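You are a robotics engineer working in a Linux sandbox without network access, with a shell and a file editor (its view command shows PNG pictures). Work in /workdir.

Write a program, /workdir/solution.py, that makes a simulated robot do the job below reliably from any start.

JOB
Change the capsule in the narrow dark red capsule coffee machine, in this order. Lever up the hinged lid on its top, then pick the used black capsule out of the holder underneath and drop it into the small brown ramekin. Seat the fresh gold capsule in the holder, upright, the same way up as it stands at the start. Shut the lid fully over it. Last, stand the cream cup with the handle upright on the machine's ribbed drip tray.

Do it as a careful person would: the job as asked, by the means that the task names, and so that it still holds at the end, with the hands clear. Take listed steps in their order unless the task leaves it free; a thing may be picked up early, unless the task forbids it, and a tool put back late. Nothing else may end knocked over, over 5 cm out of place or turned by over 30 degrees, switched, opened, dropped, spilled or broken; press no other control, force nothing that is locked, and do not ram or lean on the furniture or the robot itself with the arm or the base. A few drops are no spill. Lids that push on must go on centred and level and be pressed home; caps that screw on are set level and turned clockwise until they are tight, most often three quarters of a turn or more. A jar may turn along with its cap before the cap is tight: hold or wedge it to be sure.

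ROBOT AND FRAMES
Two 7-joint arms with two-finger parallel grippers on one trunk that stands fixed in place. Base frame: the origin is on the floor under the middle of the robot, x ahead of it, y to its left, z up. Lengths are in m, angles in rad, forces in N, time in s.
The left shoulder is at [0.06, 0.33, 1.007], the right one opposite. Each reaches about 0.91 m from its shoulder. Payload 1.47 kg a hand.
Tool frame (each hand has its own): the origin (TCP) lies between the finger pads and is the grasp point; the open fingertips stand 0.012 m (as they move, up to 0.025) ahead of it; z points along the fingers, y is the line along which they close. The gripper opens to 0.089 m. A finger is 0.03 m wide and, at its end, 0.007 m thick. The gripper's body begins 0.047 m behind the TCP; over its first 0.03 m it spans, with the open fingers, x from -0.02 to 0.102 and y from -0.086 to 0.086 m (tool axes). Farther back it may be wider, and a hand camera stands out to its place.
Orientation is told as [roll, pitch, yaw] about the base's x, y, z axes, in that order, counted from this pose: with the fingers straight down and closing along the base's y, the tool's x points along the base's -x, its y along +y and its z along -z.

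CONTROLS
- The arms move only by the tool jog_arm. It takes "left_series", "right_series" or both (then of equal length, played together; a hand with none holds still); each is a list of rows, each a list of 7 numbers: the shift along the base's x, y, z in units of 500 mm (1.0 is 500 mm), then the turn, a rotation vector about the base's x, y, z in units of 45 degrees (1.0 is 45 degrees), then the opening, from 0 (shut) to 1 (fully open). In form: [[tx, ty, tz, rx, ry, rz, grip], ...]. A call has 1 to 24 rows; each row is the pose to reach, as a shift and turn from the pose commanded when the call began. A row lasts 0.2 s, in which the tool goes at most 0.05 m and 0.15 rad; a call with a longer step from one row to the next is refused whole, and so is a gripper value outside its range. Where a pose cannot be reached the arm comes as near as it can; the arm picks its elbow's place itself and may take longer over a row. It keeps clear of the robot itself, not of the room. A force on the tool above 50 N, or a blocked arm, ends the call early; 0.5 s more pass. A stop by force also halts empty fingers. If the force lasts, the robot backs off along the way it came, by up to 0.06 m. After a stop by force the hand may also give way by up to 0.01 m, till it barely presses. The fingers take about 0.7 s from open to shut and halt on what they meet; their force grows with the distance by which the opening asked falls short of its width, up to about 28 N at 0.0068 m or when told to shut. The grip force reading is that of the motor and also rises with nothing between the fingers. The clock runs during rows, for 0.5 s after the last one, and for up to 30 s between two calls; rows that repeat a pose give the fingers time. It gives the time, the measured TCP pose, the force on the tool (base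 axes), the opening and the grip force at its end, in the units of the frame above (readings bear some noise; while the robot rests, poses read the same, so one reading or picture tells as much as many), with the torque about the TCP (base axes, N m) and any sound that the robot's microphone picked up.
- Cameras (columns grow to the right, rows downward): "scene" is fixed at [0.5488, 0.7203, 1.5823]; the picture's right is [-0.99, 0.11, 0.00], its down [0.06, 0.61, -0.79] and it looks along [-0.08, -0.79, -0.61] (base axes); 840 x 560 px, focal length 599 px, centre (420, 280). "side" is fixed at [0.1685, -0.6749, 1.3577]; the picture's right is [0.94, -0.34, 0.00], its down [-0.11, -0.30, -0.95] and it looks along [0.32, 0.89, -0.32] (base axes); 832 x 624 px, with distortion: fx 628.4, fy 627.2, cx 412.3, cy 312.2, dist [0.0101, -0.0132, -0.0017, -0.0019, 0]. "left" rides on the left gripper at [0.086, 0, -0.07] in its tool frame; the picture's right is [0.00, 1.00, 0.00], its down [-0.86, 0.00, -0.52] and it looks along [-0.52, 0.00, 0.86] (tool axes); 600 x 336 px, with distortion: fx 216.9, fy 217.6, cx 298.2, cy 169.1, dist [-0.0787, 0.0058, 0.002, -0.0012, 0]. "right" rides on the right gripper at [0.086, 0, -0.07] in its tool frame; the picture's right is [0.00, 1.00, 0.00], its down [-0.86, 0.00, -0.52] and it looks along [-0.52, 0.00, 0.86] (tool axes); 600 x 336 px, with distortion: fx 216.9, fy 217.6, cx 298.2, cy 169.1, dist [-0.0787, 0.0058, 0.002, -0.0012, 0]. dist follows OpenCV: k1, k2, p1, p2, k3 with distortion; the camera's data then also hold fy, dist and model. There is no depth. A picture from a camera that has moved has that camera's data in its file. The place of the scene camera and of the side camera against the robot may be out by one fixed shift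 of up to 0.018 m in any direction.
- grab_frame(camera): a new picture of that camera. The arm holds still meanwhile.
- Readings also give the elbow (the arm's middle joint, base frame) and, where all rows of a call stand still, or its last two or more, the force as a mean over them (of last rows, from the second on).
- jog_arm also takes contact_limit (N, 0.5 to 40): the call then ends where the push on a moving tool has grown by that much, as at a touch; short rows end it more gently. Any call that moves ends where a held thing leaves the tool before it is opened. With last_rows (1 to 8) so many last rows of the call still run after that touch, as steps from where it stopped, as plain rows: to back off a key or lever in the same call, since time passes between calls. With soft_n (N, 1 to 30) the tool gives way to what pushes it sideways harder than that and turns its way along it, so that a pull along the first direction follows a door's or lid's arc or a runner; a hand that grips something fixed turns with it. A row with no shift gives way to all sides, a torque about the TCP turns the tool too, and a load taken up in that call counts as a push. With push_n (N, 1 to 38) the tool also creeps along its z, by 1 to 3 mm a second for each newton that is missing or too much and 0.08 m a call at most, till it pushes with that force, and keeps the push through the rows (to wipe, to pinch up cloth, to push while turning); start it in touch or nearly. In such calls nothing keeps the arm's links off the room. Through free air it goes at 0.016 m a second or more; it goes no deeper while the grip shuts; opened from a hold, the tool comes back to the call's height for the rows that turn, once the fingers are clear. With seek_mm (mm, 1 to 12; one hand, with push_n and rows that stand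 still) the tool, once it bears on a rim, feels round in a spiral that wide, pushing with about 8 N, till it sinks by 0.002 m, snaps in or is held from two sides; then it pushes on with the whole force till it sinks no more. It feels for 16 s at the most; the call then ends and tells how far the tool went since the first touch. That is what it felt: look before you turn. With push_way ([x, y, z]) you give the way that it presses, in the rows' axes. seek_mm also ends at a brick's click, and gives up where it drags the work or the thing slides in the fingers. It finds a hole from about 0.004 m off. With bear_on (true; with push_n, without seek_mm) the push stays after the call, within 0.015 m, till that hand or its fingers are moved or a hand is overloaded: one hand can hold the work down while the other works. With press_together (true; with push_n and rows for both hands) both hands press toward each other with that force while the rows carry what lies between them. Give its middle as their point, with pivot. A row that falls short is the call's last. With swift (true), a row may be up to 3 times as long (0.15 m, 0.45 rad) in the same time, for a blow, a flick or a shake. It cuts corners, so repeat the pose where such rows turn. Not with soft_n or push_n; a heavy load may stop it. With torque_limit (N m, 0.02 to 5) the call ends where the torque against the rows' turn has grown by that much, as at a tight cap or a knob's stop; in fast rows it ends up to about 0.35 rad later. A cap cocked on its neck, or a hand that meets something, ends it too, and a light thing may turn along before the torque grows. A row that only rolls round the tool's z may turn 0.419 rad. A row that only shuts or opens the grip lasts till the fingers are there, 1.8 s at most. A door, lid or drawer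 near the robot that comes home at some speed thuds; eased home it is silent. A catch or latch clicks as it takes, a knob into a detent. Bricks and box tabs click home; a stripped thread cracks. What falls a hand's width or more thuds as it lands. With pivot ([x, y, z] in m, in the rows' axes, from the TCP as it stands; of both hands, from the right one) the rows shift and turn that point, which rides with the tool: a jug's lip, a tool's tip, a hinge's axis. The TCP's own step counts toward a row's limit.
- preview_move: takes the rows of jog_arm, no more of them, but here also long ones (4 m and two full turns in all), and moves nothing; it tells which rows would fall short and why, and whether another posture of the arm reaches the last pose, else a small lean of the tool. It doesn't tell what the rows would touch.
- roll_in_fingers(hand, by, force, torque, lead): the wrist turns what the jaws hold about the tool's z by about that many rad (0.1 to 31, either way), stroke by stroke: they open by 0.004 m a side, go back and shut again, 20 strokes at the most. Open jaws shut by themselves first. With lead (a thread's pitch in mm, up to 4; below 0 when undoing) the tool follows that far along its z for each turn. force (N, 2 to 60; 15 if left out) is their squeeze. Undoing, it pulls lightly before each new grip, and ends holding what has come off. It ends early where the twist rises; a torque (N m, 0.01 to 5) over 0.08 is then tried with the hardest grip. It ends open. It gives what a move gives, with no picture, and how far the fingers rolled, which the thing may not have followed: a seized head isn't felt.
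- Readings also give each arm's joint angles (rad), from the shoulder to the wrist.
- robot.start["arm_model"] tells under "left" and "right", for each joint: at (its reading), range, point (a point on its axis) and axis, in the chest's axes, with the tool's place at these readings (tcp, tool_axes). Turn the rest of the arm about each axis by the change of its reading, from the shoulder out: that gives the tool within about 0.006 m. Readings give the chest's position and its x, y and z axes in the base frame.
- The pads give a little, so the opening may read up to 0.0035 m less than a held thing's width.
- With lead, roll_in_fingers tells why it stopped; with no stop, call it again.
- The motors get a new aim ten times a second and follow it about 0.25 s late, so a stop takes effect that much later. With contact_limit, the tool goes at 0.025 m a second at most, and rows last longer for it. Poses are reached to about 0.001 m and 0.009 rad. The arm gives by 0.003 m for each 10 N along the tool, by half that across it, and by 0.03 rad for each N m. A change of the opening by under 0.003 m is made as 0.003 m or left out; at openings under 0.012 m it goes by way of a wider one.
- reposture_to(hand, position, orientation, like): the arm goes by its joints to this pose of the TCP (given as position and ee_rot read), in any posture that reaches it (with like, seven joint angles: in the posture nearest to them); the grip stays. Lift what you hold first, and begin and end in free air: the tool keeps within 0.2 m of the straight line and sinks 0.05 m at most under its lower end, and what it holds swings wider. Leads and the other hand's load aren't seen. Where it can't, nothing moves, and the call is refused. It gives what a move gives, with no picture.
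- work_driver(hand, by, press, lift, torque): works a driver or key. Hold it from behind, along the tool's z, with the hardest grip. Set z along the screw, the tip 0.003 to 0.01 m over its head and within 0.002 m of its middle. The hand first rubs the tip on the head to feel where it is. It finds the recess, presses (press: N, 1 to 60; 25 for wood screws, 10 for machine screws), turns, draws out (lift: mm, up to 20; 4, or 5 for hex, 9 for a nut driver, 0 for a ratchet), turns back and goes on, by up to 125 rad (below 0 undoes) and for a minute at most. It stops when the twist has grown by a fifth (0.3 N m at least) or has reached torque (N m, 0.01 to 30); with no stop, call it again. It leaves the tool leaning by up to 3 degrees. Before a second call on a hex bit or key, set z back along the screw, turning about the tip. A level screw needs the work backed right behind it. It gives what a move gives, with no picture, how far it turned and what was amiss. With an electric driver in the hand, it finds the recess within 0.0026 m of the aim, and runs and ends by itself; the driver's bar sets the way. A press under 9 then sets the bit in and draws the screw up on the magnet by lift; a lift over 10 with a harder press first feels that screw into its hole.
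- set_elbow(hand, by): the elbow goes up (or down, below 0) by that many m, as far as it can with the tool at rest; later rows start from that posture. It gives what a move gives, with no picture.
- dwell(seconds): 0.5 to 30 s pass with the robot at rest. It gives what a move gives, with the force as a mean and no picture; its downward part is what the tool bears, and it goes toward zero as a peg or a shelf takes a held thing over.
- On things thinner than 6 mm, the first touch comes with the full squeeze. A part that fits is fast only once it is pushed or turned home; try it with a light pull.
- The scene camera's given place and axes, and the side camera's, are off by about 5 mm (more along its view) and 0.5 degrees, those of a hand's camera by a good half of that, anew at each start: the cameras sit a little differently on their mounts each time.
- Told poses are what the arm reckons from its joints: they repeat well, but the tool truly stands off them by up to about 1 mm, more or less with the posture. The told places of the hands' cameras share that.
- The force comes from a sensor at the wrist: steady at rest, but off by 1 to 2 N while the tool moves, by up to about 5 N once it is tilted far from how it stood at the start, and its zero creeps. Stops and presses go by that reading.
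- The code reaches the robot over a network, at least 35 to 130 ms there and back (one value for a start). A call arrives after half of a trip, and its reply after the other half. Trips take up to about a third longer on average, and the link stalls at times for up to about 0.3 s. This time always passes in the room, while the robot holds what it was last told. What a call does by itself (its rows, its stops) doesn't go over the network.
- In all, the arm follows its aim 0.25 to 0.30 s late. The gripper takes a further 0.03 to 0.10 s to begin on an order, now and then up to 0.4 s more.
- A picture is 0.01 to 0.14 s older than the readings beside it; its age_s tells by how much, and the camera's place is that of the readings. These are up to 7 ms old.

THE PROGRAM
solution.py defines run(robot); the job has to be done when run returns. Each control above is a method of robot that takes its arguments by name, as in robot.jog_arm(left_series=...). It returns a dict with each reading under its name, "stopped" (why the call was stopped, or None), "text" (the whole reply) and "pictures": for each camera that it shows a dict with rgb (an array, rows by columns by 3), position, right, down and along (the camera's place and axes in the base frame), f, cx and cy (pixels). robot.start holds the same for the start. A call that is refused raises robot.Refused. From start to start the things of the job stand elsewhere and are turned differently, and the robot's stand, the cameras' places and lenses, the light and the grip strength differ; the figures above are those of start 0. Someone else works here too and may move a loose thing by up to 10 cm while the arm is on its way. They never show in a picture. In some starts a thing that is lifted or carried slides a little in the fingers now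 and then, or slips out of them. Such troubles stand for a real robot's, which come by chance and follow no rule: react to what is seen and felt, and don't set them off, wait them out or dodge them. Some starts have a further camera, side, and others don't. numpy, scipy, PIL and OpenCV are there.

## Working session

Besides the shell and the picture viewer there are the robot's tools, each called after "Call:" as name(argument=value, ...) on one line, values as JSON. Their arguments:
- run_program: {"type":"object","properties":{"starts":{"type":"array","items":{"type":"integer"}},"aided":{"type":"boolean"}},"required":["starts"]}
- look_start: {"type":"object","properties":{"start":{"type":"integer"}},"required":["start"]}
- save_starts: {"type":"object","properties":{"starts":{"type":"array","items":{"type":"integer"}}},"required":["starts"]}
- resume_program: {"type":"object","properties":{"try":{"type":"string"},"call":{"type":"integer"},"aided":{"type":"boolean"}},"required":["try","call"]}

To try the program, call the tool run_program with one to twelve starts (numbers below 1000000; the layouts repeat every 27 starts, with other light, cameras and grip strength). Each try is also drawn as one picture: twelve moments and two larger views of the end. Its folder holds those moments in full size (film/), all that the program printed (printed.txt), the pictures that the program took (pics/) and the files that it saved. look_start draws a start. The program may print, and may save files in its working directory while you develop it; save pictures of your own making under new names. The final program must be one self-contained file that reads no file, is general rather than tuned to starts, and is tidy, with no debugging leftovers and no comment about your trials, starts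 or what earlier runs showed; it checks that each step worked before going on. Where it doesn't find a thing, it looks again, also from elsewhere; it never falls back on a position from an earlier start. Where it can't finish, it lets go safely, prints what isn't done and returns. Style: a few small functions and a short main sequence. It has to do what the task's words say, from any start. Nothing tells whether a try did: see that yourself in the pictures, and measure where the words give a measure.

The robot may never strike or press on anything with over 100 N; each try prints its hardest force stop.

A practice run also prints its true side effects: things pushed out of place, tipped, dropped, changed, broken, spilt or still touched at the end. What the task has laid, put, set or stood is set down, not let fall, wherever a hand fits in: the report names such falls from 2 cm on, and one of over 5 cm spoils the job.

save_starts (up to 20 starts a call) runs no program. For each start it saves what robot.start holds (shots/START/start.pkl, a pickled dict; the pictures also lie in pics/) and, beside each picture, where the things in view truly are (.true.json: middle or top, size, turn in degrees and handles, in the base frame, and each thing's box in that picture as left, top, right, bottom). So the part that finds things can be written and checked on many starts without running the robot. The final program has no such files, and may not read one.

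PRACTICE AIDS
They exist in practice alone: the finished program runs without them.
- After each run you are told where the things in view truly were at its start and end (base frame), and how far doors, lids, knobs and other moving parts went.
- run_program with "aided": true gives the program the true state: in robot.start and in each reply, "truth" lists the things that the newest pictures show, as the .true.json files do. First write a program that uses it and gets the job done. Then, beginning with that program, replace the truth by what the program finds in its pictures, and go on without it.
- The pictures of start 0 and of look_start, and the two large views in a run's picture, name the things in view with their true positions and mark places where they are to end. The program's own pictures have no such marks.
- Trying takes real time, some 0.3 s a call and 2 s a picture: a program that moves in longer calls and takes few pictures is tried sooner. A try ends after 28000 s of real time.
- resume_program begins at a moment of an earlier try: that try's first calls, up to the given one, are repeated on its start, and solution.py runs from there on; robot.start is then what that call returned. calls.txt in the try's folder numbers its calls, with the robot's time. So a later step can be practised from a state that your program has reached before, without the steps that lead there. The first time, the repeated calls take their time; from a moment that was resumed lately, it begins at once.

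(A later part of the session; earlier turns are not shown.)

View /workdir/v/a.png

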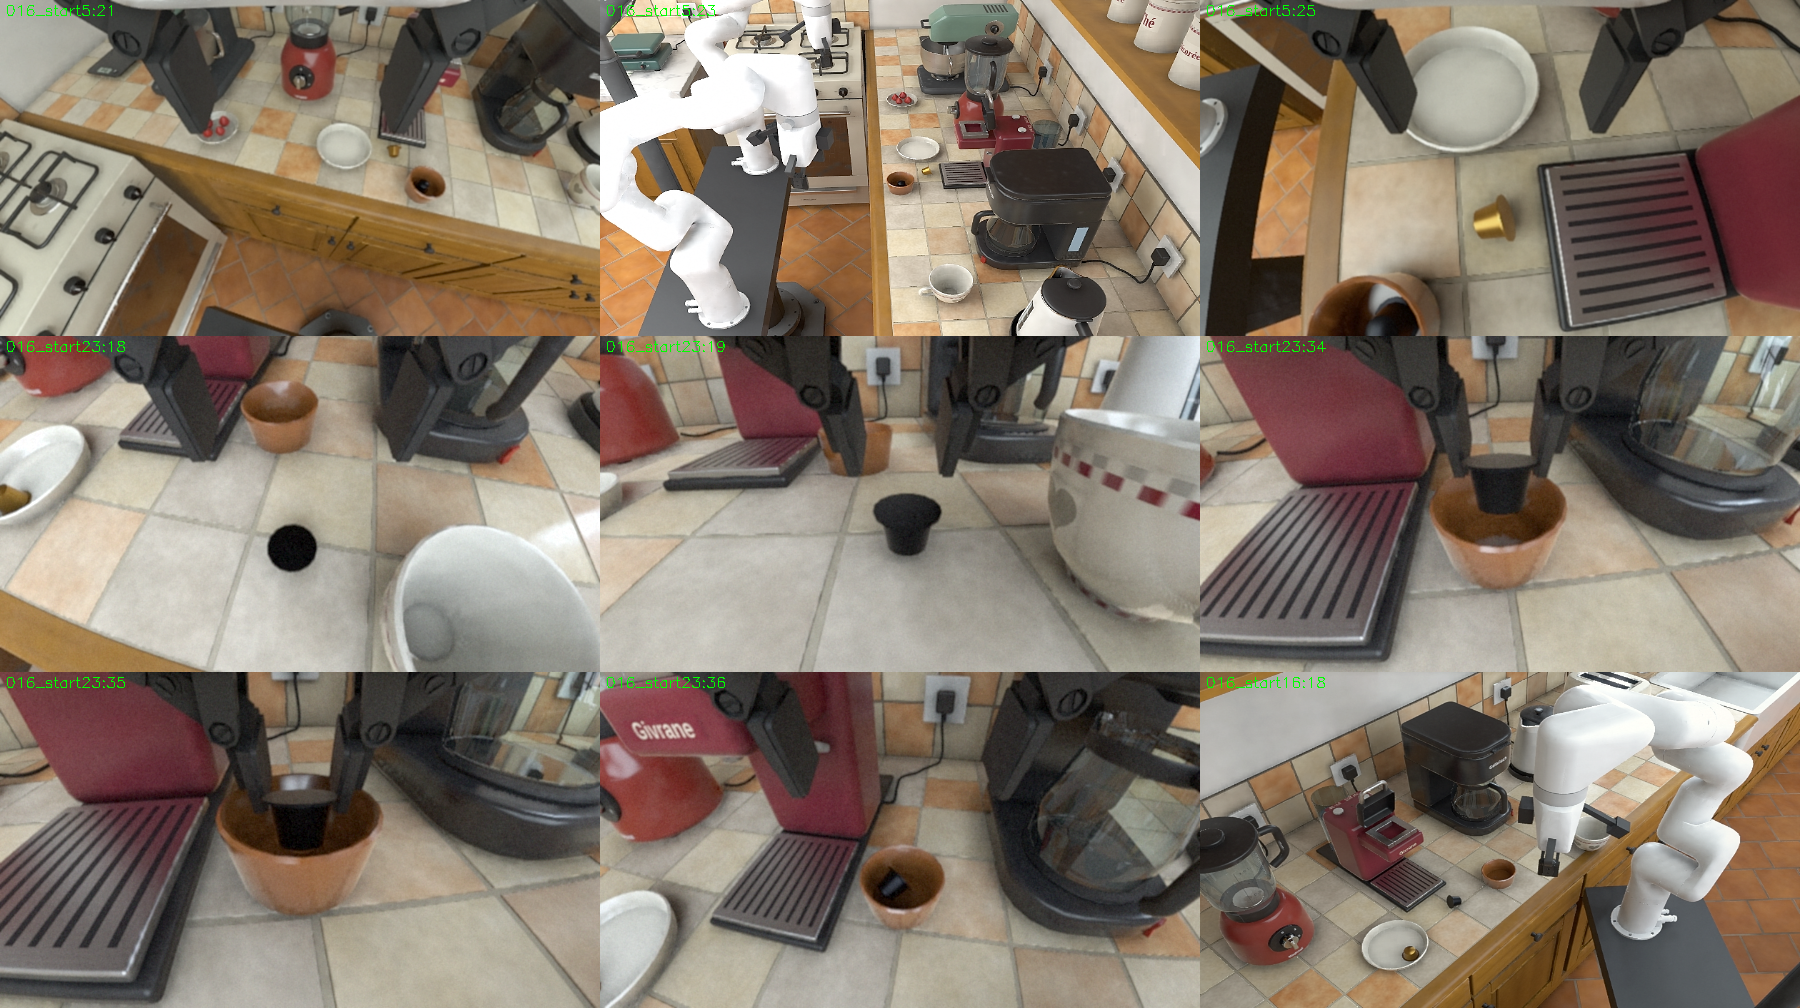

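```bash
cd /workdir && ls && cat mk.sh && wc -l src/*.py z_dev.py src/z_dev.py 2>/dev/null; cat src/a_base.py src/b_room.py
```

```text
__pycache__
cap.py
data.py
devlib.py
e.py
geo.py
kin.py
lst.py
mk.sh
mont.py
old
pics
pl.py
plan_test.py
runs
shots
show.py
solution.py
src
start0
t.py
t_c.py
t_g.py
t_h.py
t_k.py
t_l.py
t_lid.py
t_m.py
t_v.py
t_v2.py
tab.py
tr.py
v
cd /workdir/src; ALL="a_base.py b_room.py c_view.py c_mod.py c_find.py d_steps.py"
case $1 in dev) cat $ALL z_dev.py $2;; final) cat $ALL;; esac > ../solution.py; cd ..; python3 -m py_compile solution.py
  164 src/a_base.py
  102 src/b_room.py
   81 src/c_find.py
  160 src/c_mod.py
  116 src/c_view.py
  471 src/d_steps.py
   79 src/z_dev.py
   79 src/z_dev.py
 1252 total
"""Changes the capsule in the coffee machine and stands the cup on its drip tray.

Lengths are in m and angles in degrees. The machine's frame has its origin under the middle of
the capsule holder, u toward the wall and v to the left; heights count from the floor.
A pose is a vector: the TCP's x, y, z, then the angles that `axes` takes.
"""
from contextlib import suppress
from itertools import chain, islice, product

import cv2
import numpy as np
from scipy.optimize import least_squares
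from scipy.spatial.distance import cdist
from scipy.spatial.transform import Rotation

COUNTER, TRAY, HOLDER_FLOOR, HOLDER_TOP = .86, .88, 1.065, 1.08
HINGE, BAR = np.array([.043, 0, 1.092]), np.array([-.113, 0, .006])
LID_OPEN = 80
RAMEKIN_RADIUS, RAMEKIN_HEIGHT = .041, .042
DISH_RADIUS, DISH_HEIGHT = .07, .021
CUP_RADIUS, CUP_HEIGHT, HANDLE_REACH = .0475, .077, .085
FULL_GAP, FINGERTIP = .089, .025
UP = np.array([0., 0, 1])


class Stuck(Exception):
    """A step cannot be done."""


# ---------------------------------------------------------------- poses and arms

def toward(yaw):
    return np.array([np.cos(np.radians(yaw)), np.sin(np.radians(yaw)), 0])


def wrap(angle):
    return (angle + 180) % 360 - 180


def apart(one, other):
    """The level distance between two places; infinite if either is unknown."""
    return np.inf if one is None or other is None else np.linalg.norm(one[:2] - other[:2])


def pose(point, yaw, tilt, roll=0, lean=0, slew=0):
    return np.r_[point, yaw, tilt, roll, lean, slew]


def axes(p):
    """Tool axes: fingers tilted toward yaw, leant sideways, rolled, and slewed about the closing line."""
    yaw, tilt, roll, lean, slew = p[3:]
    return (Rotation.from_euler('ZXY', [yaw, lean, 180 - tilt], degrees=True)
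            * Rotation.from_euler('ZY', [roll, slew], degrees=True)).as_matrix()


def shifted(p, by):
    return np.r_[p[:3] + by, p[3:]]


def backed(p, by):
    return shifted(p, -by * axes(p)[:, 2])


def between(path, step, turn):
    """The poses along a path after its first, at most step and turn apart."""
    poses = []
    for a, b in zip(path, path[1:]):
        change = b - a
        count = int(max(np.linalg.norm(change[:3]) / step, np.abs(change[3:]).sum() / turn)) + 1
        poses += [a + change * (k + 1) / count for k in range(count)]
    return poses


class Arm:
    def __init__(self, robot, side):
        self.robot, self.side, self.sign = robot, side, 1 if side == 'left' else -1
        self.shoulder = np.array([.06, .33 * self.sign, 1.007])
        self.rest = pose([.33, .28 * self.sign, 1.25], 15 * self.sign, 0)
        self.rest_joints = [.55 + .18 * self.sign, -.5, -.2 - .1 * self.sign, 1.64, -.1, 2., -2.55]
        self.read(robot.start)
        self.pose, self.aim = pose(self.place, 0, 0), self.axes
        self.opening, self.clicked = FULL_GAP, False
        self.load = None  # the middle of what the hand carries, in tool axes
        self.open_pictures, self.mount = [robot.start['pictures'][side]['rgb']], np.zeros(3)

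    def read(self, reply):
        self.place = np.array(reply[self.side + '_position'])
        self.axes = Rotation.from_euler('xyz', reply[self.side + '_ee_rot']).as_matrix() * [-1, 1, -1]
        self.gap = reply[self.side + '_finger_gap']
        self.force = np.array(reply[self.side + '_ft_force'])
        self.joints = np.array(reply[self.side + '_joint angles'])

    def measured_pose(self, planned):
        """Where the tool is, told in angles near to those of the nearest planned pose."""
        def misfit(angles):
            return Rotation.from_matrix(axes(np.r_[0, 0, 0, angles]) @ self.axes.T).as_rotvec(degrees=True)

        angles = min((p[3:] for p in planned), key=lambda a: np.linalg.norm(misfit(a)))
        if np.linalg.norm(misfit(angles)) > 1:
            angles = least_squares(lambda a: np.r_[misfit(a), .02 * (a - angles)], angles).x
        return np.r_[self.place, angles]

    def bearing(self, point):
        """The direction in which a point lies from the shoulder."""
        return np.degrees(np.arctan2(*(point[:3] - self.shoulder)[1::-1]))

    def row(self, p):
        turn = Rotation.from_matrix(axes(p) @ self.aim.T).as_rotvec(degrees=True)
        return np.r_[(p[:3] - self.pose[:3]) / .5, turn / 45, self.opening / FULL_GAP].tolist()

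    def spans(self, p):
        """Whether the wrist is neither too near to the shoulder nor too far from it."""
        return .25 < np.linalg.norm(backed(p, .247)[:3] - self.shoulder) < .69

    def reaches(self, path):
        """Whether the arm can follow a path from where it is."""
        if not all(map(self.spans, path)):
            return False
        path = path if len(path) < 12 else [*path[:2], *path[2:-1:len(path) // 8], path[-1]]
        rows = [self.row(p) for p in between([self.pose, *path], .3, 60)]
        return f'{self.side} hand would fall short' not in self.robot.preview_move(**{self.side + '_series': rows[-24:]})

    def move(self, *path, step=.04, loaded=False, **options):
        """Follows a path in rows of at most this step; returns why it ended early, or None."""
        poses = between([self.pose, *path], step, min(7.5, step * 400))
        while poses:
            part, poses = poses[:20], poses[20:]
            reply = self.robot.jog_arm(**{self.side + '_series': [self.row(p) for p in part]}, **options)
            self.read(reply)
            self.clicked |= 'click' in reply['text']
            self.pose, self.aim = part[-1], axes(part[-1])
            if reply['stopped'] or not loaded and np.linalg.norm(self.place - self.pose[:3]) > .005:
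                self.pose = self.measured_pose(part)
                self.aim = self.axes
                return reply['stopped'] or 'fell short'
        return None

    def go(self, *path, **options):
        """Follows a path through free air."""
        trouble = self.move(*path, **options)
        if trouble == 'fell short':
            trouble = self.move(path[-1], **options)
        if trouble:
            raise Stuck(f'the {self.side} arm was stopped on its way ({trouble})')

    def unwind(self):
        """Goes to the resting place by the joints, which undoes a twisted posture."""
        self.read(self.robot.reposture_to(hand=self.side, position=self.rest[:3].tolist(), like=self.rest_joints,
                                          orientation=[0, 0, float(np.radians(self.rest[3]))]))
        self.pose, self.aim = self.rest, axes(self.rest)

    def touch(self, target, force):
        """Creeps toward a pose; tells whether the hand met something."""
        stopped = self.move(target, step=.004, contact_limit=force)
        if self.load is not None and self.gap < .003:
            raise Stuck('the load has slipped from the fingers')
        return stopped is not None

    def fingers(self, opening):
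        self.opening = opening
        self.move(self.pose, loaded=True)
        return self.gap


# ---------------------------------------------------------------- the room and the way through it

def box_points(x0, x1, y, z0, z1):
    return list(product(*(np.linspace(a, b, int((b - a) / .03) + 2) for a, b in ((x0, x1), (-y, y), (z0, z1)))))


# In tool axes: fingers, knuckles, body, motor box, camera and wrist.
HAND = np.array([point for box in (
    (-.015, .015, .025, -.02, .02), (-.018, .018, .048, -.07, -.03), (-.033, .033, .045, -.17, -.08),
    (-.057, -.035, .02, -.13, -.09), (.076, .106, .022, -.1, -.073), (-.04, .04, .04, -.29, -.17),
) for point in box_points(*box)])

# In the machine's frame: counter, tray, body, head, spout, the lid shut and open, and the strips
# along the wall on both sides, where other appliances stand.
FIXED = np.array([
    [(-.32, -2, 0), (.4, 2, COUNTER)], [(-.071, -.06, 0), (.05, .06, TRAY)], [(.04, -.06, 0), (.3, .06, 1.09)],
    [(-.044, -.048, 1.025), (.05, .048, 1.11)], [(-.014, -.014, 1.01), (.014, .014, 1.03)],
    [(-.074, -.035, 1.09), (0, .035, 1.105)], [(.015, -.045, 1.09), (.075, .045, 1.215)],
    [(-.055, -2, 0), (.4, -.215, 1.2)], [(-.02, .19, 0), (.4, 2, 1.3)]])


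class Room:
    """The two arms and where the things were last seen."""

    def __init__(self, robot):
        self.robot = robot
        self.arms = Arm(robot, 'left'), Arm(robot, 'right')
        self.origin = self.yaw = self.views = None
        self.ramekin = self.dish = self.cup = self.handle = None
        self.lid = 0

    def at(self, u, v, z):
        return self.origin + u * toward(self.yaw) + v * toward(self.yaw + 90) + z * UP

    def local(self, points):
        return (points - self.origin) @ np.array([toward(self.yaw), toward(self.yaw + 90), UP]).T

    def arms_by_distance(self, point):
        return sorted(self.arms, key=lambda arm: apart(arm.shoulder, point))

    def clearance(self, points, ignore=''):
        """The least distance from the points to the furniture, the ramekin, the cup and the rim of the dish."""
        local = self.local(points)[:, None]
        least = np.linalg.norm(local - np.clip(local, FIXED[:, 0], FIXED[:, 1]), axis=2).min()
        handle = None if self.cup is None else self.cup + .065 * toward(self.handle)
        for name, foot, radius, height in (
                ('ramekin', self.ramekin, RAMEKIN_RADIUS, RAMEKIN_HEIGHT), ('dish', self.dish, DISH_RADIUS, DISH_HEIGHT),
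                ('cup', self.cup, CUP_RADIUS, CUP_HEIGHT), ('cup', handle, .02, CUP_HEIGHT)):
            if foot is not None and name not in ignore:
                beside = np.linalg.norm((points - foot)[:, :2], axis=1) - radius
                above = points[:, 2] - foot[2] - height
                least = min(least, np.hypot(beside if name == 'dish' else beside.clip(0), above.clip(0)).min())
        return least

    def hand_clear(self, *poses, margin=.008, ignore='', fingers=False):
        """Whether the hand keeps off everything at these poses; the fingers only count if asked."""
        points = HAND if fingers else HAND[HAND[:, 2] < -.025]
        return all(self.clearance(p[:3] + points @ axes(p).T, ignore) > margin for p in poses)

    def way_clear(self, *path, **options):
        return self.hand_clear(*between(path, .03, 15), **options)


def hands_apart(one, other):
    a, b = (p[:3] + HAND @ axes(p).T for p in (one, other))
    return cdist(a, b).min()


def first_reached(arm, paths):
    """The first of the paths that the arm can follow from where it is, or None."""
    return next((path for path in paths if arm.reaches(path)), None)


def withdraw(room, arm):
    """Brings a hand that is free of the work to its resting place."""
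    if np.linalg.norm(arm.pose[:3] - arm.rest[:3]) < .01:
        return
    if room.origin is not None:
        u, v, z = room.local(arm.pose[:3])
        exits = [np.r_[room.at(min(u, -.15), v, max(z, height)), arm.pose[3:]] for height in (1.06, 1., 0)]
        arm.move(next((p for p in exits if room.way_clear(arm.pose, p, margin=.004)), exits[-1]))
    if arm.reaches([arm.rest]):
        arm.move(arm.rest)
    else:
        arm.move(np.r_[arm.rest[:2] + .3 * (arm.pose[:2] - arm.rest[:2]), max(arm.pose[2], 1.15), arm.pose[3:]])
    if np.abs(arm.joints - arm.rest_joints).max() > .8 or np.linalg.norm(arm.place - arm.rest[:3]) > .01:
        arm.unwind()


def make_room(room, arm):
    withdraw(room, room.arms[arm.side == 'left'])


def approach(room, arm, goal):
    """Takes an open hand to a pose, by way of its resting place if it cannot go there directly."""
    make_room(room, arm)
    if not (room.way_clear(arm.pose, goal) and arm.reaches([goal])):
        withdraw(room, arm)
    arm.opening = FULL_GAP
    arm.go(goal)
```

```bash
cd /workdir && cat src/d_steps.py
```

```text
# ---------------------------------------------------------------- the lid

def bar_pose(room, arm, angle):
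    """The pinch on the lid's bar, with the wrist slewed toward the arm's own side."""
    bar = HINGE + Rotation.from_euler('y', angle, degrees=True).apply(BAR)
    return backed(pose(room.at(*bar), room.yaw, 93 - .51 * angle, -90 * arm.sign, slew=25), .012)


def swing_lid(room, arm, angle):
    angles = np.linspace(room.lid, angle, int(abs(angle - room.lid) / 8) + 2)
    arm.move(*[bar_pose(room, arm, a) for a in angles[1:]], step=.013, loaded=True)
    room.lid = angle


def pinch_bar(room, arm):
    grasp = bar_pose(room, arm, room.lid)
    withdraw(room, arm)
    arm.opening = .032
    arm.go(backed(grasp, .09), backed(grasp, .035))
    arm.go(grasp, step=.01, contact_limit=5)
    arm.fingers(.016)
    if not .005 < arm.fingers(0) < .016:
        raise Stuck('the fingers missed the bar of the lid')


def release_bar(arm):
    arm.fingers(.032)
    arm.go(backed(arm.pose, .07), step=.02)


def touch_tray(room, arm, lifter):
    """Sets shut fingers on a front corner of the drip tray; returns the pose from which they came."""
    tip = room.at(-.055, .04 * arm.sign, TRAY)
    angles = [*product((28, 22, 35), (40, 30, 50), (15, 45, 75)), *product((55, 50), (10, 25, 40), (90, 120))]
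    presses = [backed(pose(tip, room.yaw - arm.sign * yaw, tilt, -arm.sign * roll), FINGERTIP + .004)
               for tilt, yaw, roll in angles]
    paths = ([shifted(p, .1 * UP - .09 * toward(p[3])), shifted(p, .025 * UP), p] for p in presses
             if hands_apart(p, bar_pose(room, lifter, 0)) > .015)
    path = first_reached(arm, (path for path in paths if room.way_clear(*path, margin=.005)))
    if path is None:
        raise Stuck('no way to hold the machine down')
    arm.opening = 0
    arm.go(*path[:2])
    if not arm.touch(shifted(path[2], -.015 * UP), 4):
        raise Stuck('the drip tray was not felt')
    return path[0]


def pull_bar(arm, force):
    """Pulls the pinched bar upward with up to this force; returns the height by which it has come along."""
    start = arm.place[2]
    for _ in range(14):
        stopped = arm.move(shifted(arm.pose, .005 * UP + .0003 * arm.force * [1, 1, 0]), loaded=True)
        if stopped or arm.force[2] < -force or arm.gap < .004 or arm.place[2] > start + .014:
            break
    return arm.place[2] - start


def release_catch(room, lifter, holder):
    """The machine is lighter than its catch is stiff, so one hand bears on it while the other pulls."""
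    pinch, shut = lifter.pose, lifter.place[2]
    for _ in range(3):
        holder.move(*[holder.pose] * 10, loaded=True, push_n=28, push_way=[0, 0, -1], bear_on=True)
        if pull_bar(lifter, 45) > .014 and lifter.gap > .004:
            room.lid += np.degrees(np.arcsin((lifter.place[2] - shut) / -BAR[0]))
            return
        lifter.move(pinch, step=.01, loaded=True)
        room.robot.set_elbow(hand=lifter.side, by=-.025)
    raise Stuck('the catch of the lid does not give')


def open_lid(room):
    lifter, holder = room.arms_by_distance(room.origin)
    look_at_front(room)
    if room.lid < LID_OPEN:
        withdraw(room, lifter)
        way_back = touch_tray(room, holder, lifter)
        pinch_bar(room, lifter)
        if room.lid == 0:
            release_catch(room, lifter, holder)
        swing_lid(room, lifter, LID_OPEN)
        release_bar(lifter)
        holder.move(shifted(holder.pose, .04 * UP), step=.008)
        holder.go(way_back)
        look_at_front(room)
    return room.lid == LID_OPEN


def shut_lid(room):
    arm = room.arms_by_distance(room.origin)[0]
    look_at_front(room)
    pinch_bar(room, arm)
    arm.clicked = False
    swing_lid(room, arm, min(room.lid, 8))
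    for angle in range(int(room.lid) - 4, -24, -2):
        if arm.move(bar_pose(room, arm, angle), loaded=True) or arm.clicked or arm.force[2] > 44:
            break
    arm.move(bar_pose(room, arm, 0), step=.01, loaded=True)
    latched = arm.clicked or pull_bar(arm, 5) < .014 and arm.gap > .004
    release_bar(arm)
    look_at_front(room)
    return latched and room.lid == 0


# ---------------------------------------------------------------- the capsules

CAPSULE_TILT, CAPSULE_GAP, CAPSULE_MIDDLE = 30, .04, .013


def standing_grasp(foot, yaw, tilt):
    """The pose that has the lower corners of the fingertips beside the middle of a standing capsule."""
    p = pose(foot + CAPSULE_MIDDLE * UP - .002 * toward(yaw), yaw, tilt)
    return shifted(p, -axes(p) @ (.015, 0, FINGERTIP))


def over_holder(room, height, u=0, v=0):
    return standing_grasp(room.at(u, v, HOLDER_FLOOR + height), room.yaw, CAPSULE_TILT)


def holding(arm, point, yaw, tilt):
    """The pose in which the hand's load is at a point."""
    p = pose(point, yaw, tilt)
    return shifted(p, -axes(p) @ arm.load)


def grip(arm, point, least, most):
    """Shuts the fingers on a thing at this point, whose width has to lie between the bounds."""
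    if not least < arm.fingers(0) < most:
        raise Stuck('the fingers have missed')
    arm.load = (point - arm.place) @ arm.axes


def release(arm, opening):
    arm.fingers(opening)
    arm.load = None


def look_into_holder(room, arm):
    """Measures the machine's place from above the holder; returns that view and the capsule in it, or None."""
    approach(room, arm, over_holder(room, .068, -.03))
    view = hand_view(arm)
    fit_machine(room, view, HOLDER_EDGES)
    middle = room.at(0, 0, HOLDER_FLOOR) + turned((.006, .014), (.006, .02))
    return view, next((capsule for capsule in (USED, FRESH) if view.share(capsule.colour, middle[None])[0] > .4), None)


def take_from_holder(room, arm):
    arm.opening = CAPSULE_GAP
    arm.go(over_holder(room, .02))
    arm.touch(over_holder(room, -.006), 2)
    arm.go(shifted(arm.pose, .001 * UP))
    grip(arm, room.at(0, 0, HOLDER_FLOOR + CAPSULE_MIDDLE), .015, .039)
    arm.go(over_holder(room, .012), over_holder(room, .028), over_holder(room, .028, -.095), step=.015)


def capsule_grasps(room, arm, foot, heading):
    """Poses in which to take a capsule from the counter; the first for a lying one serves to stand it up."""
    bearing = arm.bearing(foot)
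    if heading is None:
        yaws = sorted(bearing + arm.sign * np.arange(0, 91, 10), key=lambda yaw: abs(yaw - room.yaw))
        return [standing_grasp(foot, yaw, tilt) for tilt, yaw in product((CAPSULE_TILT, 45, 55, 10), yaws)]
    middle, least = foot + .012 * UP - .007 * toward(heading), bearing + 25 * arm.sign - 30
    yaws = least + (heading + np.array([0, 180, 90, 270, 45, 135, 225, 315]) - least) % 360
    return [backed(pose(middle + slide * toward(yaw), yaw, tilt), .018)
            for slide, tilt, yaw in product((0, -.009, .009), (18, 0, 35, 50), yaws)]


def pick_up(room, arm, capsule, foot, heading):
    """Takes a capsule that stands (heading None) or lies on the counter."""
    make_room(room, arm)
    grasps = (p for p in capsule_grasps(room, arm, foot, heading) if room.hand_clear(p, margin=.004, fingers=True))
    paths = ([backed(shifted(p, .04 * UP), .04), shifted(p, .025 * UP), p] for p in grasps)
    path = first_reached(arm, (path for path in paths if room.way_clear(arm.pose, *path)))
    if path is None:
        raise Stuck(f'the {capsule.name} is out of reach')
    arm.opening = CAPSULE_GAP if heading is None else .048
    arm.go(*path[:2])
    if not shows_at(capsule, hand_view(arm), foot):
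        raise Stuck(f'the {capsule.name} has been moved')
    if arm.touch(shifted(path[2], -.001 * UP if heading is None else -.006 * UP), 2):
        if arm.place[2] > path[2][2] + .012:
            raise Stuck(f'something is in the way of the {capsule.name}')
        arm.go(shifted(arm.pose, .002 * UP))
    grip(arm, foot + CAPSULE_MIDDLE * UP, .012, .042)
    arm.go(shifted(arm.pose, .015 * UP), step=.015)


def low_way(room, start, end):
    """The stops of the lowest straight way between two poses on which a held capsule touches nothing."""
    for height in np.arange(.93, 1.06, .008):
        stops = [np.r_[p[:2], height, p[3:]] for p in (start, end)]
        way = between([stops[0], *stops], .03, 15)
        if room.hand_clear(*way, margin=.012) and room.clearance(np.array(way)[:, :3] - .02 * UP) > .03:
            return stops
    return None


def set_down_paths(room, arm, tilts):
    for tilt, v, u, turn in product(tilts, sorted(np.arange(-.25, .3, .05), key=abs), (-.15, -.19), (20, 50)):
        spot = room.at(u, v, COUNTER)
        down = holding(arm, spot + .02 * UP, arm.bearing(spot) + arm.sign * turn + 180 * (tilt < 0), tilt)
        if room.clearance(spot[None] + .05 * UP) > .049 and room.hand_clear(down, fingers=True, margin=.004):
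            way = low_way(room, arm.pose, down)
            if way:
                yield [*way, shifted(down, .012 * UP)]


def set_down(room, arm, *tilts):
    """Puts a held capsule down at a free spot in front of the machine."""
    path = first_reached(arm, set_down_paths(room, arm, tilts))
    if path is None:
        raise Stuck('no place to put the capsule down')
    arm.go(*path, step=.025)
    arm.touch(shifted(arm.pose, -.03 * UP), 2)
    release(arm, .048)
    arm.go(backed(shifted(arm.pose, .01 * UP), .06), step=.015)


def drop_paths(room, arm):
    """Ways to bring a held capsule into the ramekin, the lowest first."""
    bearing = arm.bearing(room.ramekin)
    yaws = sorted(np.arange(-15, 91, 15) * arm.sign + bearing, key=lambda yaw: abs(yaw - room.yaw))
    for height, tilt, yaw in product((.036, .048, .06), (20, 30, 10, 40, 50), yaws):
        drop = holding(arm, room.ramekin + height * UP, yaw, tilt)
        if room.hand_clear(drop, ignore='ramekin'):
            u, v, _ = room.local(drop[:3])
            way = low_way(room, arm.pose, np.r_[room.at(min(u, -.1), v, 0), drop[3:]])
            if way:
                yield [*way, np.r_[drop[:2], max(way[1][2], drop[2] + .025), drop[3:]], drop]


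def drop_in_ramekin(room, arm):
    for _ in range(4):
        path = first_reached(arm, drop_paths(room, arm))
        if path is None:
            raise Stuck('the ramekin is out of reach')
        down, gate, above, drop = path
        arm.go(down, gate, above, step=.025)
        seen = locate(room, RAMEKIN, [hand_view(arm)], room.ramekin)
        if apart(seen, room.ramekin) < .012:
            arm.touch(shifted(drop, seen - room.ramekin), 2)
            if shows_at(RAMEKIN, hand_view(arm), seen):
                release(arm, .04)
                arm.go(shifted(above, .02 * UP), shifted(gate, .05 * UP), step=.025)
                return
            arm.go(above)
        arm.go(gate)
        room.ramekin = locate(room, RAMEKIN, survey(room))
        if room.ramekin is None:
            break
    raise Stuck('the ramekin is not where it was seen')


def lies_in_ramekin(room):
    view, room.ramekin = find(room, RAMEKIN, room.ramekin)
    return shows_at(USED, view, room.ramekin, .02)


def remove_used_capsule(room):
    arm = room.arms_by_distance(room.origin)[0]
    if look_into_holder(room, arm)[1] is USED:
        take_from_holder(room, arm)
    elif lies_in_ramekin(room):
        return True
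    else:
        view, foot = find(room, USED)
        arm = room.arms_by_distance(foot)[0]
        pick_up(room, arm, USED, *USED.attitude(view, foot))
    drop_in_ramekin(room, arm)
    return lies_in_ramekin(room)


def lower_into_holder(room, arm):
    """Lowers the held capsule by touch, a little to the side where its flange meets the holder's rim."""
    front = over_holder(room, .03, -.095)
    way = low_way(room, arm.pose, front)
    if way is None:
        raise Stuck('no way to the holder')
    arm.go(*way, front, step=.03)
    arm.go(over_holder(room, .03), step=.02)
    fit_machine(room, hand_view(arm), HOLDER_EDGES)
    for u, v in ((0, 0), (.004, 0), (-.004, 0), (0, .003), (0, -.003)):
        arm.go(over_holder(room, .024, u, v))
        arm.touch(over_holder(room, -.006, u, v), 2)
        if arm.place[2] < over_holder(room, .009)[2]:
            release(arm, arm.gap + .005)
            arm.go(over_holder(room, .02, u, v), step=.01)
            return
        arm.go(over_holder(room, .024, u, v))
    raise Stuck('the fresh capsule does not go into the holder')


def stands_in_holder(room, view):
    """Whether the gold that shows above the holder's rim has the outline of a standing capsule."""
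    _, within, beyond = view.outline(STANDING, np.r_[room.at(0, 0, HOLDER_FLOOR), 0])
    seen = beyond[:, 2] > HOLDER_FLOOR + .009

    def score(shifts):
        return view.share(GOLD, placed(within[seen], shifts)) - view.share(GOLD, placed(beyond[seen], shifts))

    return best(score, 0, (.004, .004, 0, 0), (.001, .001, 1, 1), 1)[1] > .5


def seat_fresh_capsule(room):
    arm = room.arms_by_distance(room.origin)[0]
    view, capsule = look_into_holder(room, arm)
    if capsule is None:
        view, foot = find(room, FRESH)
        foot, heading = FRESH.attitude(view, foot)
        pick_up(room, arm, FRESH, foot, heading)
        if heading is not None and abs(wrap(arm.pose[3] - heading)) < 5 and arm.pose[4] > 10:
            set_down(room, arm, arm.pose[4] - 82, arm.pose[4] - 73)
            return False
        if heading is not None or abs(arm.pose[4] - CAPSULE_TILT) > 5:
            set_down(room, arm, arm.pose[4])
            return False
        lower_into_holder(room, arm)
        view, capsule = look_into_holder(room, arm)
    if capsule is None or capsule is FRESH and stands_in_holder(room, view):
        return capsule is FRESH
    take_from_holder(room, arm)
    set_down(room, arm, CAPSULE_TILT)
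    return False


# ---------------------------------------------------------------- the cup

def rim_pose(foot, yaw, tilt, side):
    """The pinch on the cup's rim, on the left (side 1) or right (side -1) of the approach."""
    point = foot + .045 * toward(yaw + 90 * side) + (CUP_HEIGHT - .002) * UP - .01 * np.sin(np.radians(tilt)) * toward(yaw)
    return pose(point, yaw, tilt, lean=-7 * side)


def cup_points(foot):
    return np.array([foot + radius * toward(angle) + z * UP for angle in range(0, 360, 30)
                     for radius, z in ((.025, .008), (.04, .025), (CUP_RADIUS, .045), (CUP_RADIUS, CUP_HEIGHT))])


def handle_points(foot, handle):
    return np.array([foot + reach * toward(handle) + z * UP for reach, z in ((.06, .025), (HANDLE_REACH, .045), (.08, .068))])


def cup_routes(room, foot, goal, gates):
    """Routes for the cup's foot, by one of the gates and if need be round the ramekin, the lowest first."""
    detours = [[]] + [[room.ramekin + .115 * toward(angle)] for angle in range(0, 360, 45)]
    for lift, detour, gate in product(COUNTER + np.array([.015, .035, .055]), detours, gates):
        stops = [np.r_[stop[:2], max(lift, stop[2] + .012)] for stop in (foot, *detour, gate)] + [goal + .012 * UP]
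        route = np.array(between([stops[0], *stops], .025, 1))
        local = room.local(route)
        if local[1:, 0].min() > min(-.255, local[0, 0]) - .001 and all(room.clearance(cup_points(point), 'cup') > .01 for point in route[3:]):
            yield route


def cup_ways(room, cup, goal, gates, yaws, tilt, side):
    """Paths for the hand that carry a cup (foot, handle direction) to the goal."""
    foot, handle = cup
    ends = [(start, end) for start, end in yaws
            if abs(wrap(handle - start - 90 * side)) > 48
            and room.hand_clear(rim_pose(foot, start, tilt, side), rim_pose(goal, end, tilt, side), ignore='cup')
            and room.clearance(handle_points(goal, handle + end - start), 'cup') > .007]
    for route in cup_routes(room, foot, goal, gates) if ends else ():
        for start, end in ends:
            turning = np.linspace(start, end, max(2, len(route) - 4))
            yaws = np.r_[turning, [end] * 4][:len(route)]
            hands = [rim_pose(point, yaw, tilt, side) for point, yaw in zip(route, yaws)]
            if room.hand_clear(*hands, ignore='cup') and all(
                    room.clearance(handle_points(point, handle + yaw - start), 'cup') > .007
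                    for point, yaw in zip(route[3:], yaws[3:])):
                grasp = rim_pose(foot, start, tilt, side)
                yield [shifted(grasp, .045 * UP), grasp, *hands, rim_pose(goal, end, tilt, side)]


def ways_to_tray(room, arm, cup):
    goal = room.at(-.023, 0, TRAY)
    gates = [goal - .11 * toward(room.yaw - arm.sign * angle) for angle in (35, 65, 0, 90)]
    pairs = sorted(product(range(-60, 41, 10), (25, 35, 15, 45)), key=lambda pair: abs(pair[0]) + abs(pair[1] - 25))
    yaws = [(room.yaw - arm.sign * start, room.yaw - arm.sign * end) for start, end in pairs]
    yaws = [(start, end) for start, end in yaws if arm.sign * (start - arm.bearing(cup[0])) > -15
            and arm.spans(rim_pose(cup[0], start, 50, -arm.sign))]
    return cup_ways(room, cup, goal, gates, yaws, 50, -arm.sign)


def ways_to_stage(room, arm):
    """Ways to stand the cup down where, and so turned that, it can be taken on to the tray."""
    spots = [room.at(u, arm.sign * v, COUNTER) for u, v in product((-.19, -.15, -.22), np.arange(0, .45, .05))]
    spots = [spot for spot in spots if np.linalg.norm((spot - arm.shoulder)[:2]) > .43]
    turns = [wrap(room.yaw - arm.sign * angle - room.handle) for angle in (150, 195, 240)]
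    for spot, turn in product(sorted(spots, key=lambda spot: np.linalg.norm(spot - room.cup)), sorted(turns, key=abs)):
        middles = arm.bearing(room.cup) + arm.sign * np.array([90, 110, 70, 130, 150])
        yaws = [(middle - turn / 2, middle + turn / 2) for middle in middles]
        for side in (1, -1):
            way = next(cup_ways(room, (room.cup, room.handle), spot, [spot], yaws, 0, side), None)
            if way and next(ways_to_tray(room, arm, (spot, room.handle + turn)), None):
                yield way


def carry_cup(room, arm, path):
    above, grasp, *carry, place = path
    arm.opening = .032
    arm.go(shifted(above, .03 * UP), above)
    if not shows_at(CUP, hand_view(arm), room.cup):
        raise Stuck('the cup has been moved')
    if arm.touch(grasp, 3) and arm.place[2] > grasp[2] + .005:
        raise Stuck('something is in the way of the cup')
    grip(arm, room.cup, .003, .02)
    arm.go(*carry, step=.03)
    arm.touch(shifted(place, -.01 * UP), 3)
    room.cup, room.handle = arm.place + arm.axes @ arm.load, room.handle + place[3] - grasp[3]
    release(arm, .026)
    arm.go(backed(arm.pose, .07), step=.015)


def stands_on_tray(room):
    return shows_at(CUP, look_at_front(room), room.at(-.023, 0, TRAY), .02)


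def serve_cup(room):
    if stands_on_tray(room):
        return True
    _, room.ramekin = find(room, RAMEKIN, room.ramekin)
    find_cup(room, room.cup)
    arm = room.arms_by_distance(room.cup)[0]
    make_room(room, arm)
    path = first_reached(arm, chain(ways_to_tray(room, arm, (room.cup, room.handle)), ways_to_stage(room, arm)))
    if path is None:
        raise Stuck('no way to carry the cup')
    carry_cup(room, arm, path)
    return stands_on_tray(room)


# ---------------------------------------------------------------- the job

def let_go(room, arm):
    """Sets down what a hand still holds, opens it and takes it out of the way."""
    if arm.load is not None and arm.gap > .003:
        u, v, z = room.local(arm.pose[:3])
        if z > HOLDER_TOP:
            arm.move(*[np.r_[room.at(min(u, limit), v, 1.137), arm.pose[3:]] for limit in (u, -.13)], step=.015)
        arm.move(np.r_[arm.pose[:2], COUNTER, arm.pose[3:]], step=.005, contact_limit=2)
    if arm.opening == 0 and arm.gap > .003:
        arm.fingers(arm.gap + .02)
    arm.load = None
    if arm.opening < FULL_GAP:
        arm.move(backed(arm.pose, .06), step=.015)
    withdraw(room, arm)


def persevere(room, step):
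    """Repeats a step, after a look round from changing places, till it tells that it is done."""
    for aside in (0, 0, .1, -.1, 0, .05, -.05):
        try:
            look_round(room, aside)
            if step(room):
                return True
        except (Stuck, room.robot.Refused) as trouble:
            print(f'{step.__name__}: {trouble}')
            for arm in sorted(room.arms, key=lambda arm: -arm.place[2]):
                with suppress(room.robot.Refused):
                    let_go(room, arm)
    return False


def run(robot):
    room = Room(robot)
    steps = [open_lid, remove_used_capsule, seat_fresh_capsule, shut_lid, serve_cup]
    while steps and persevere(room, steps[0]):
        steps.pop(0)
    for arm in room.arms:
        with suppress(robot.Refused):
            withdraw(room, arm)
    print('Not done: ' + ', '.join(step.__name__.replace('_', ' ') for step in steps) if steps else 'Done.')
```

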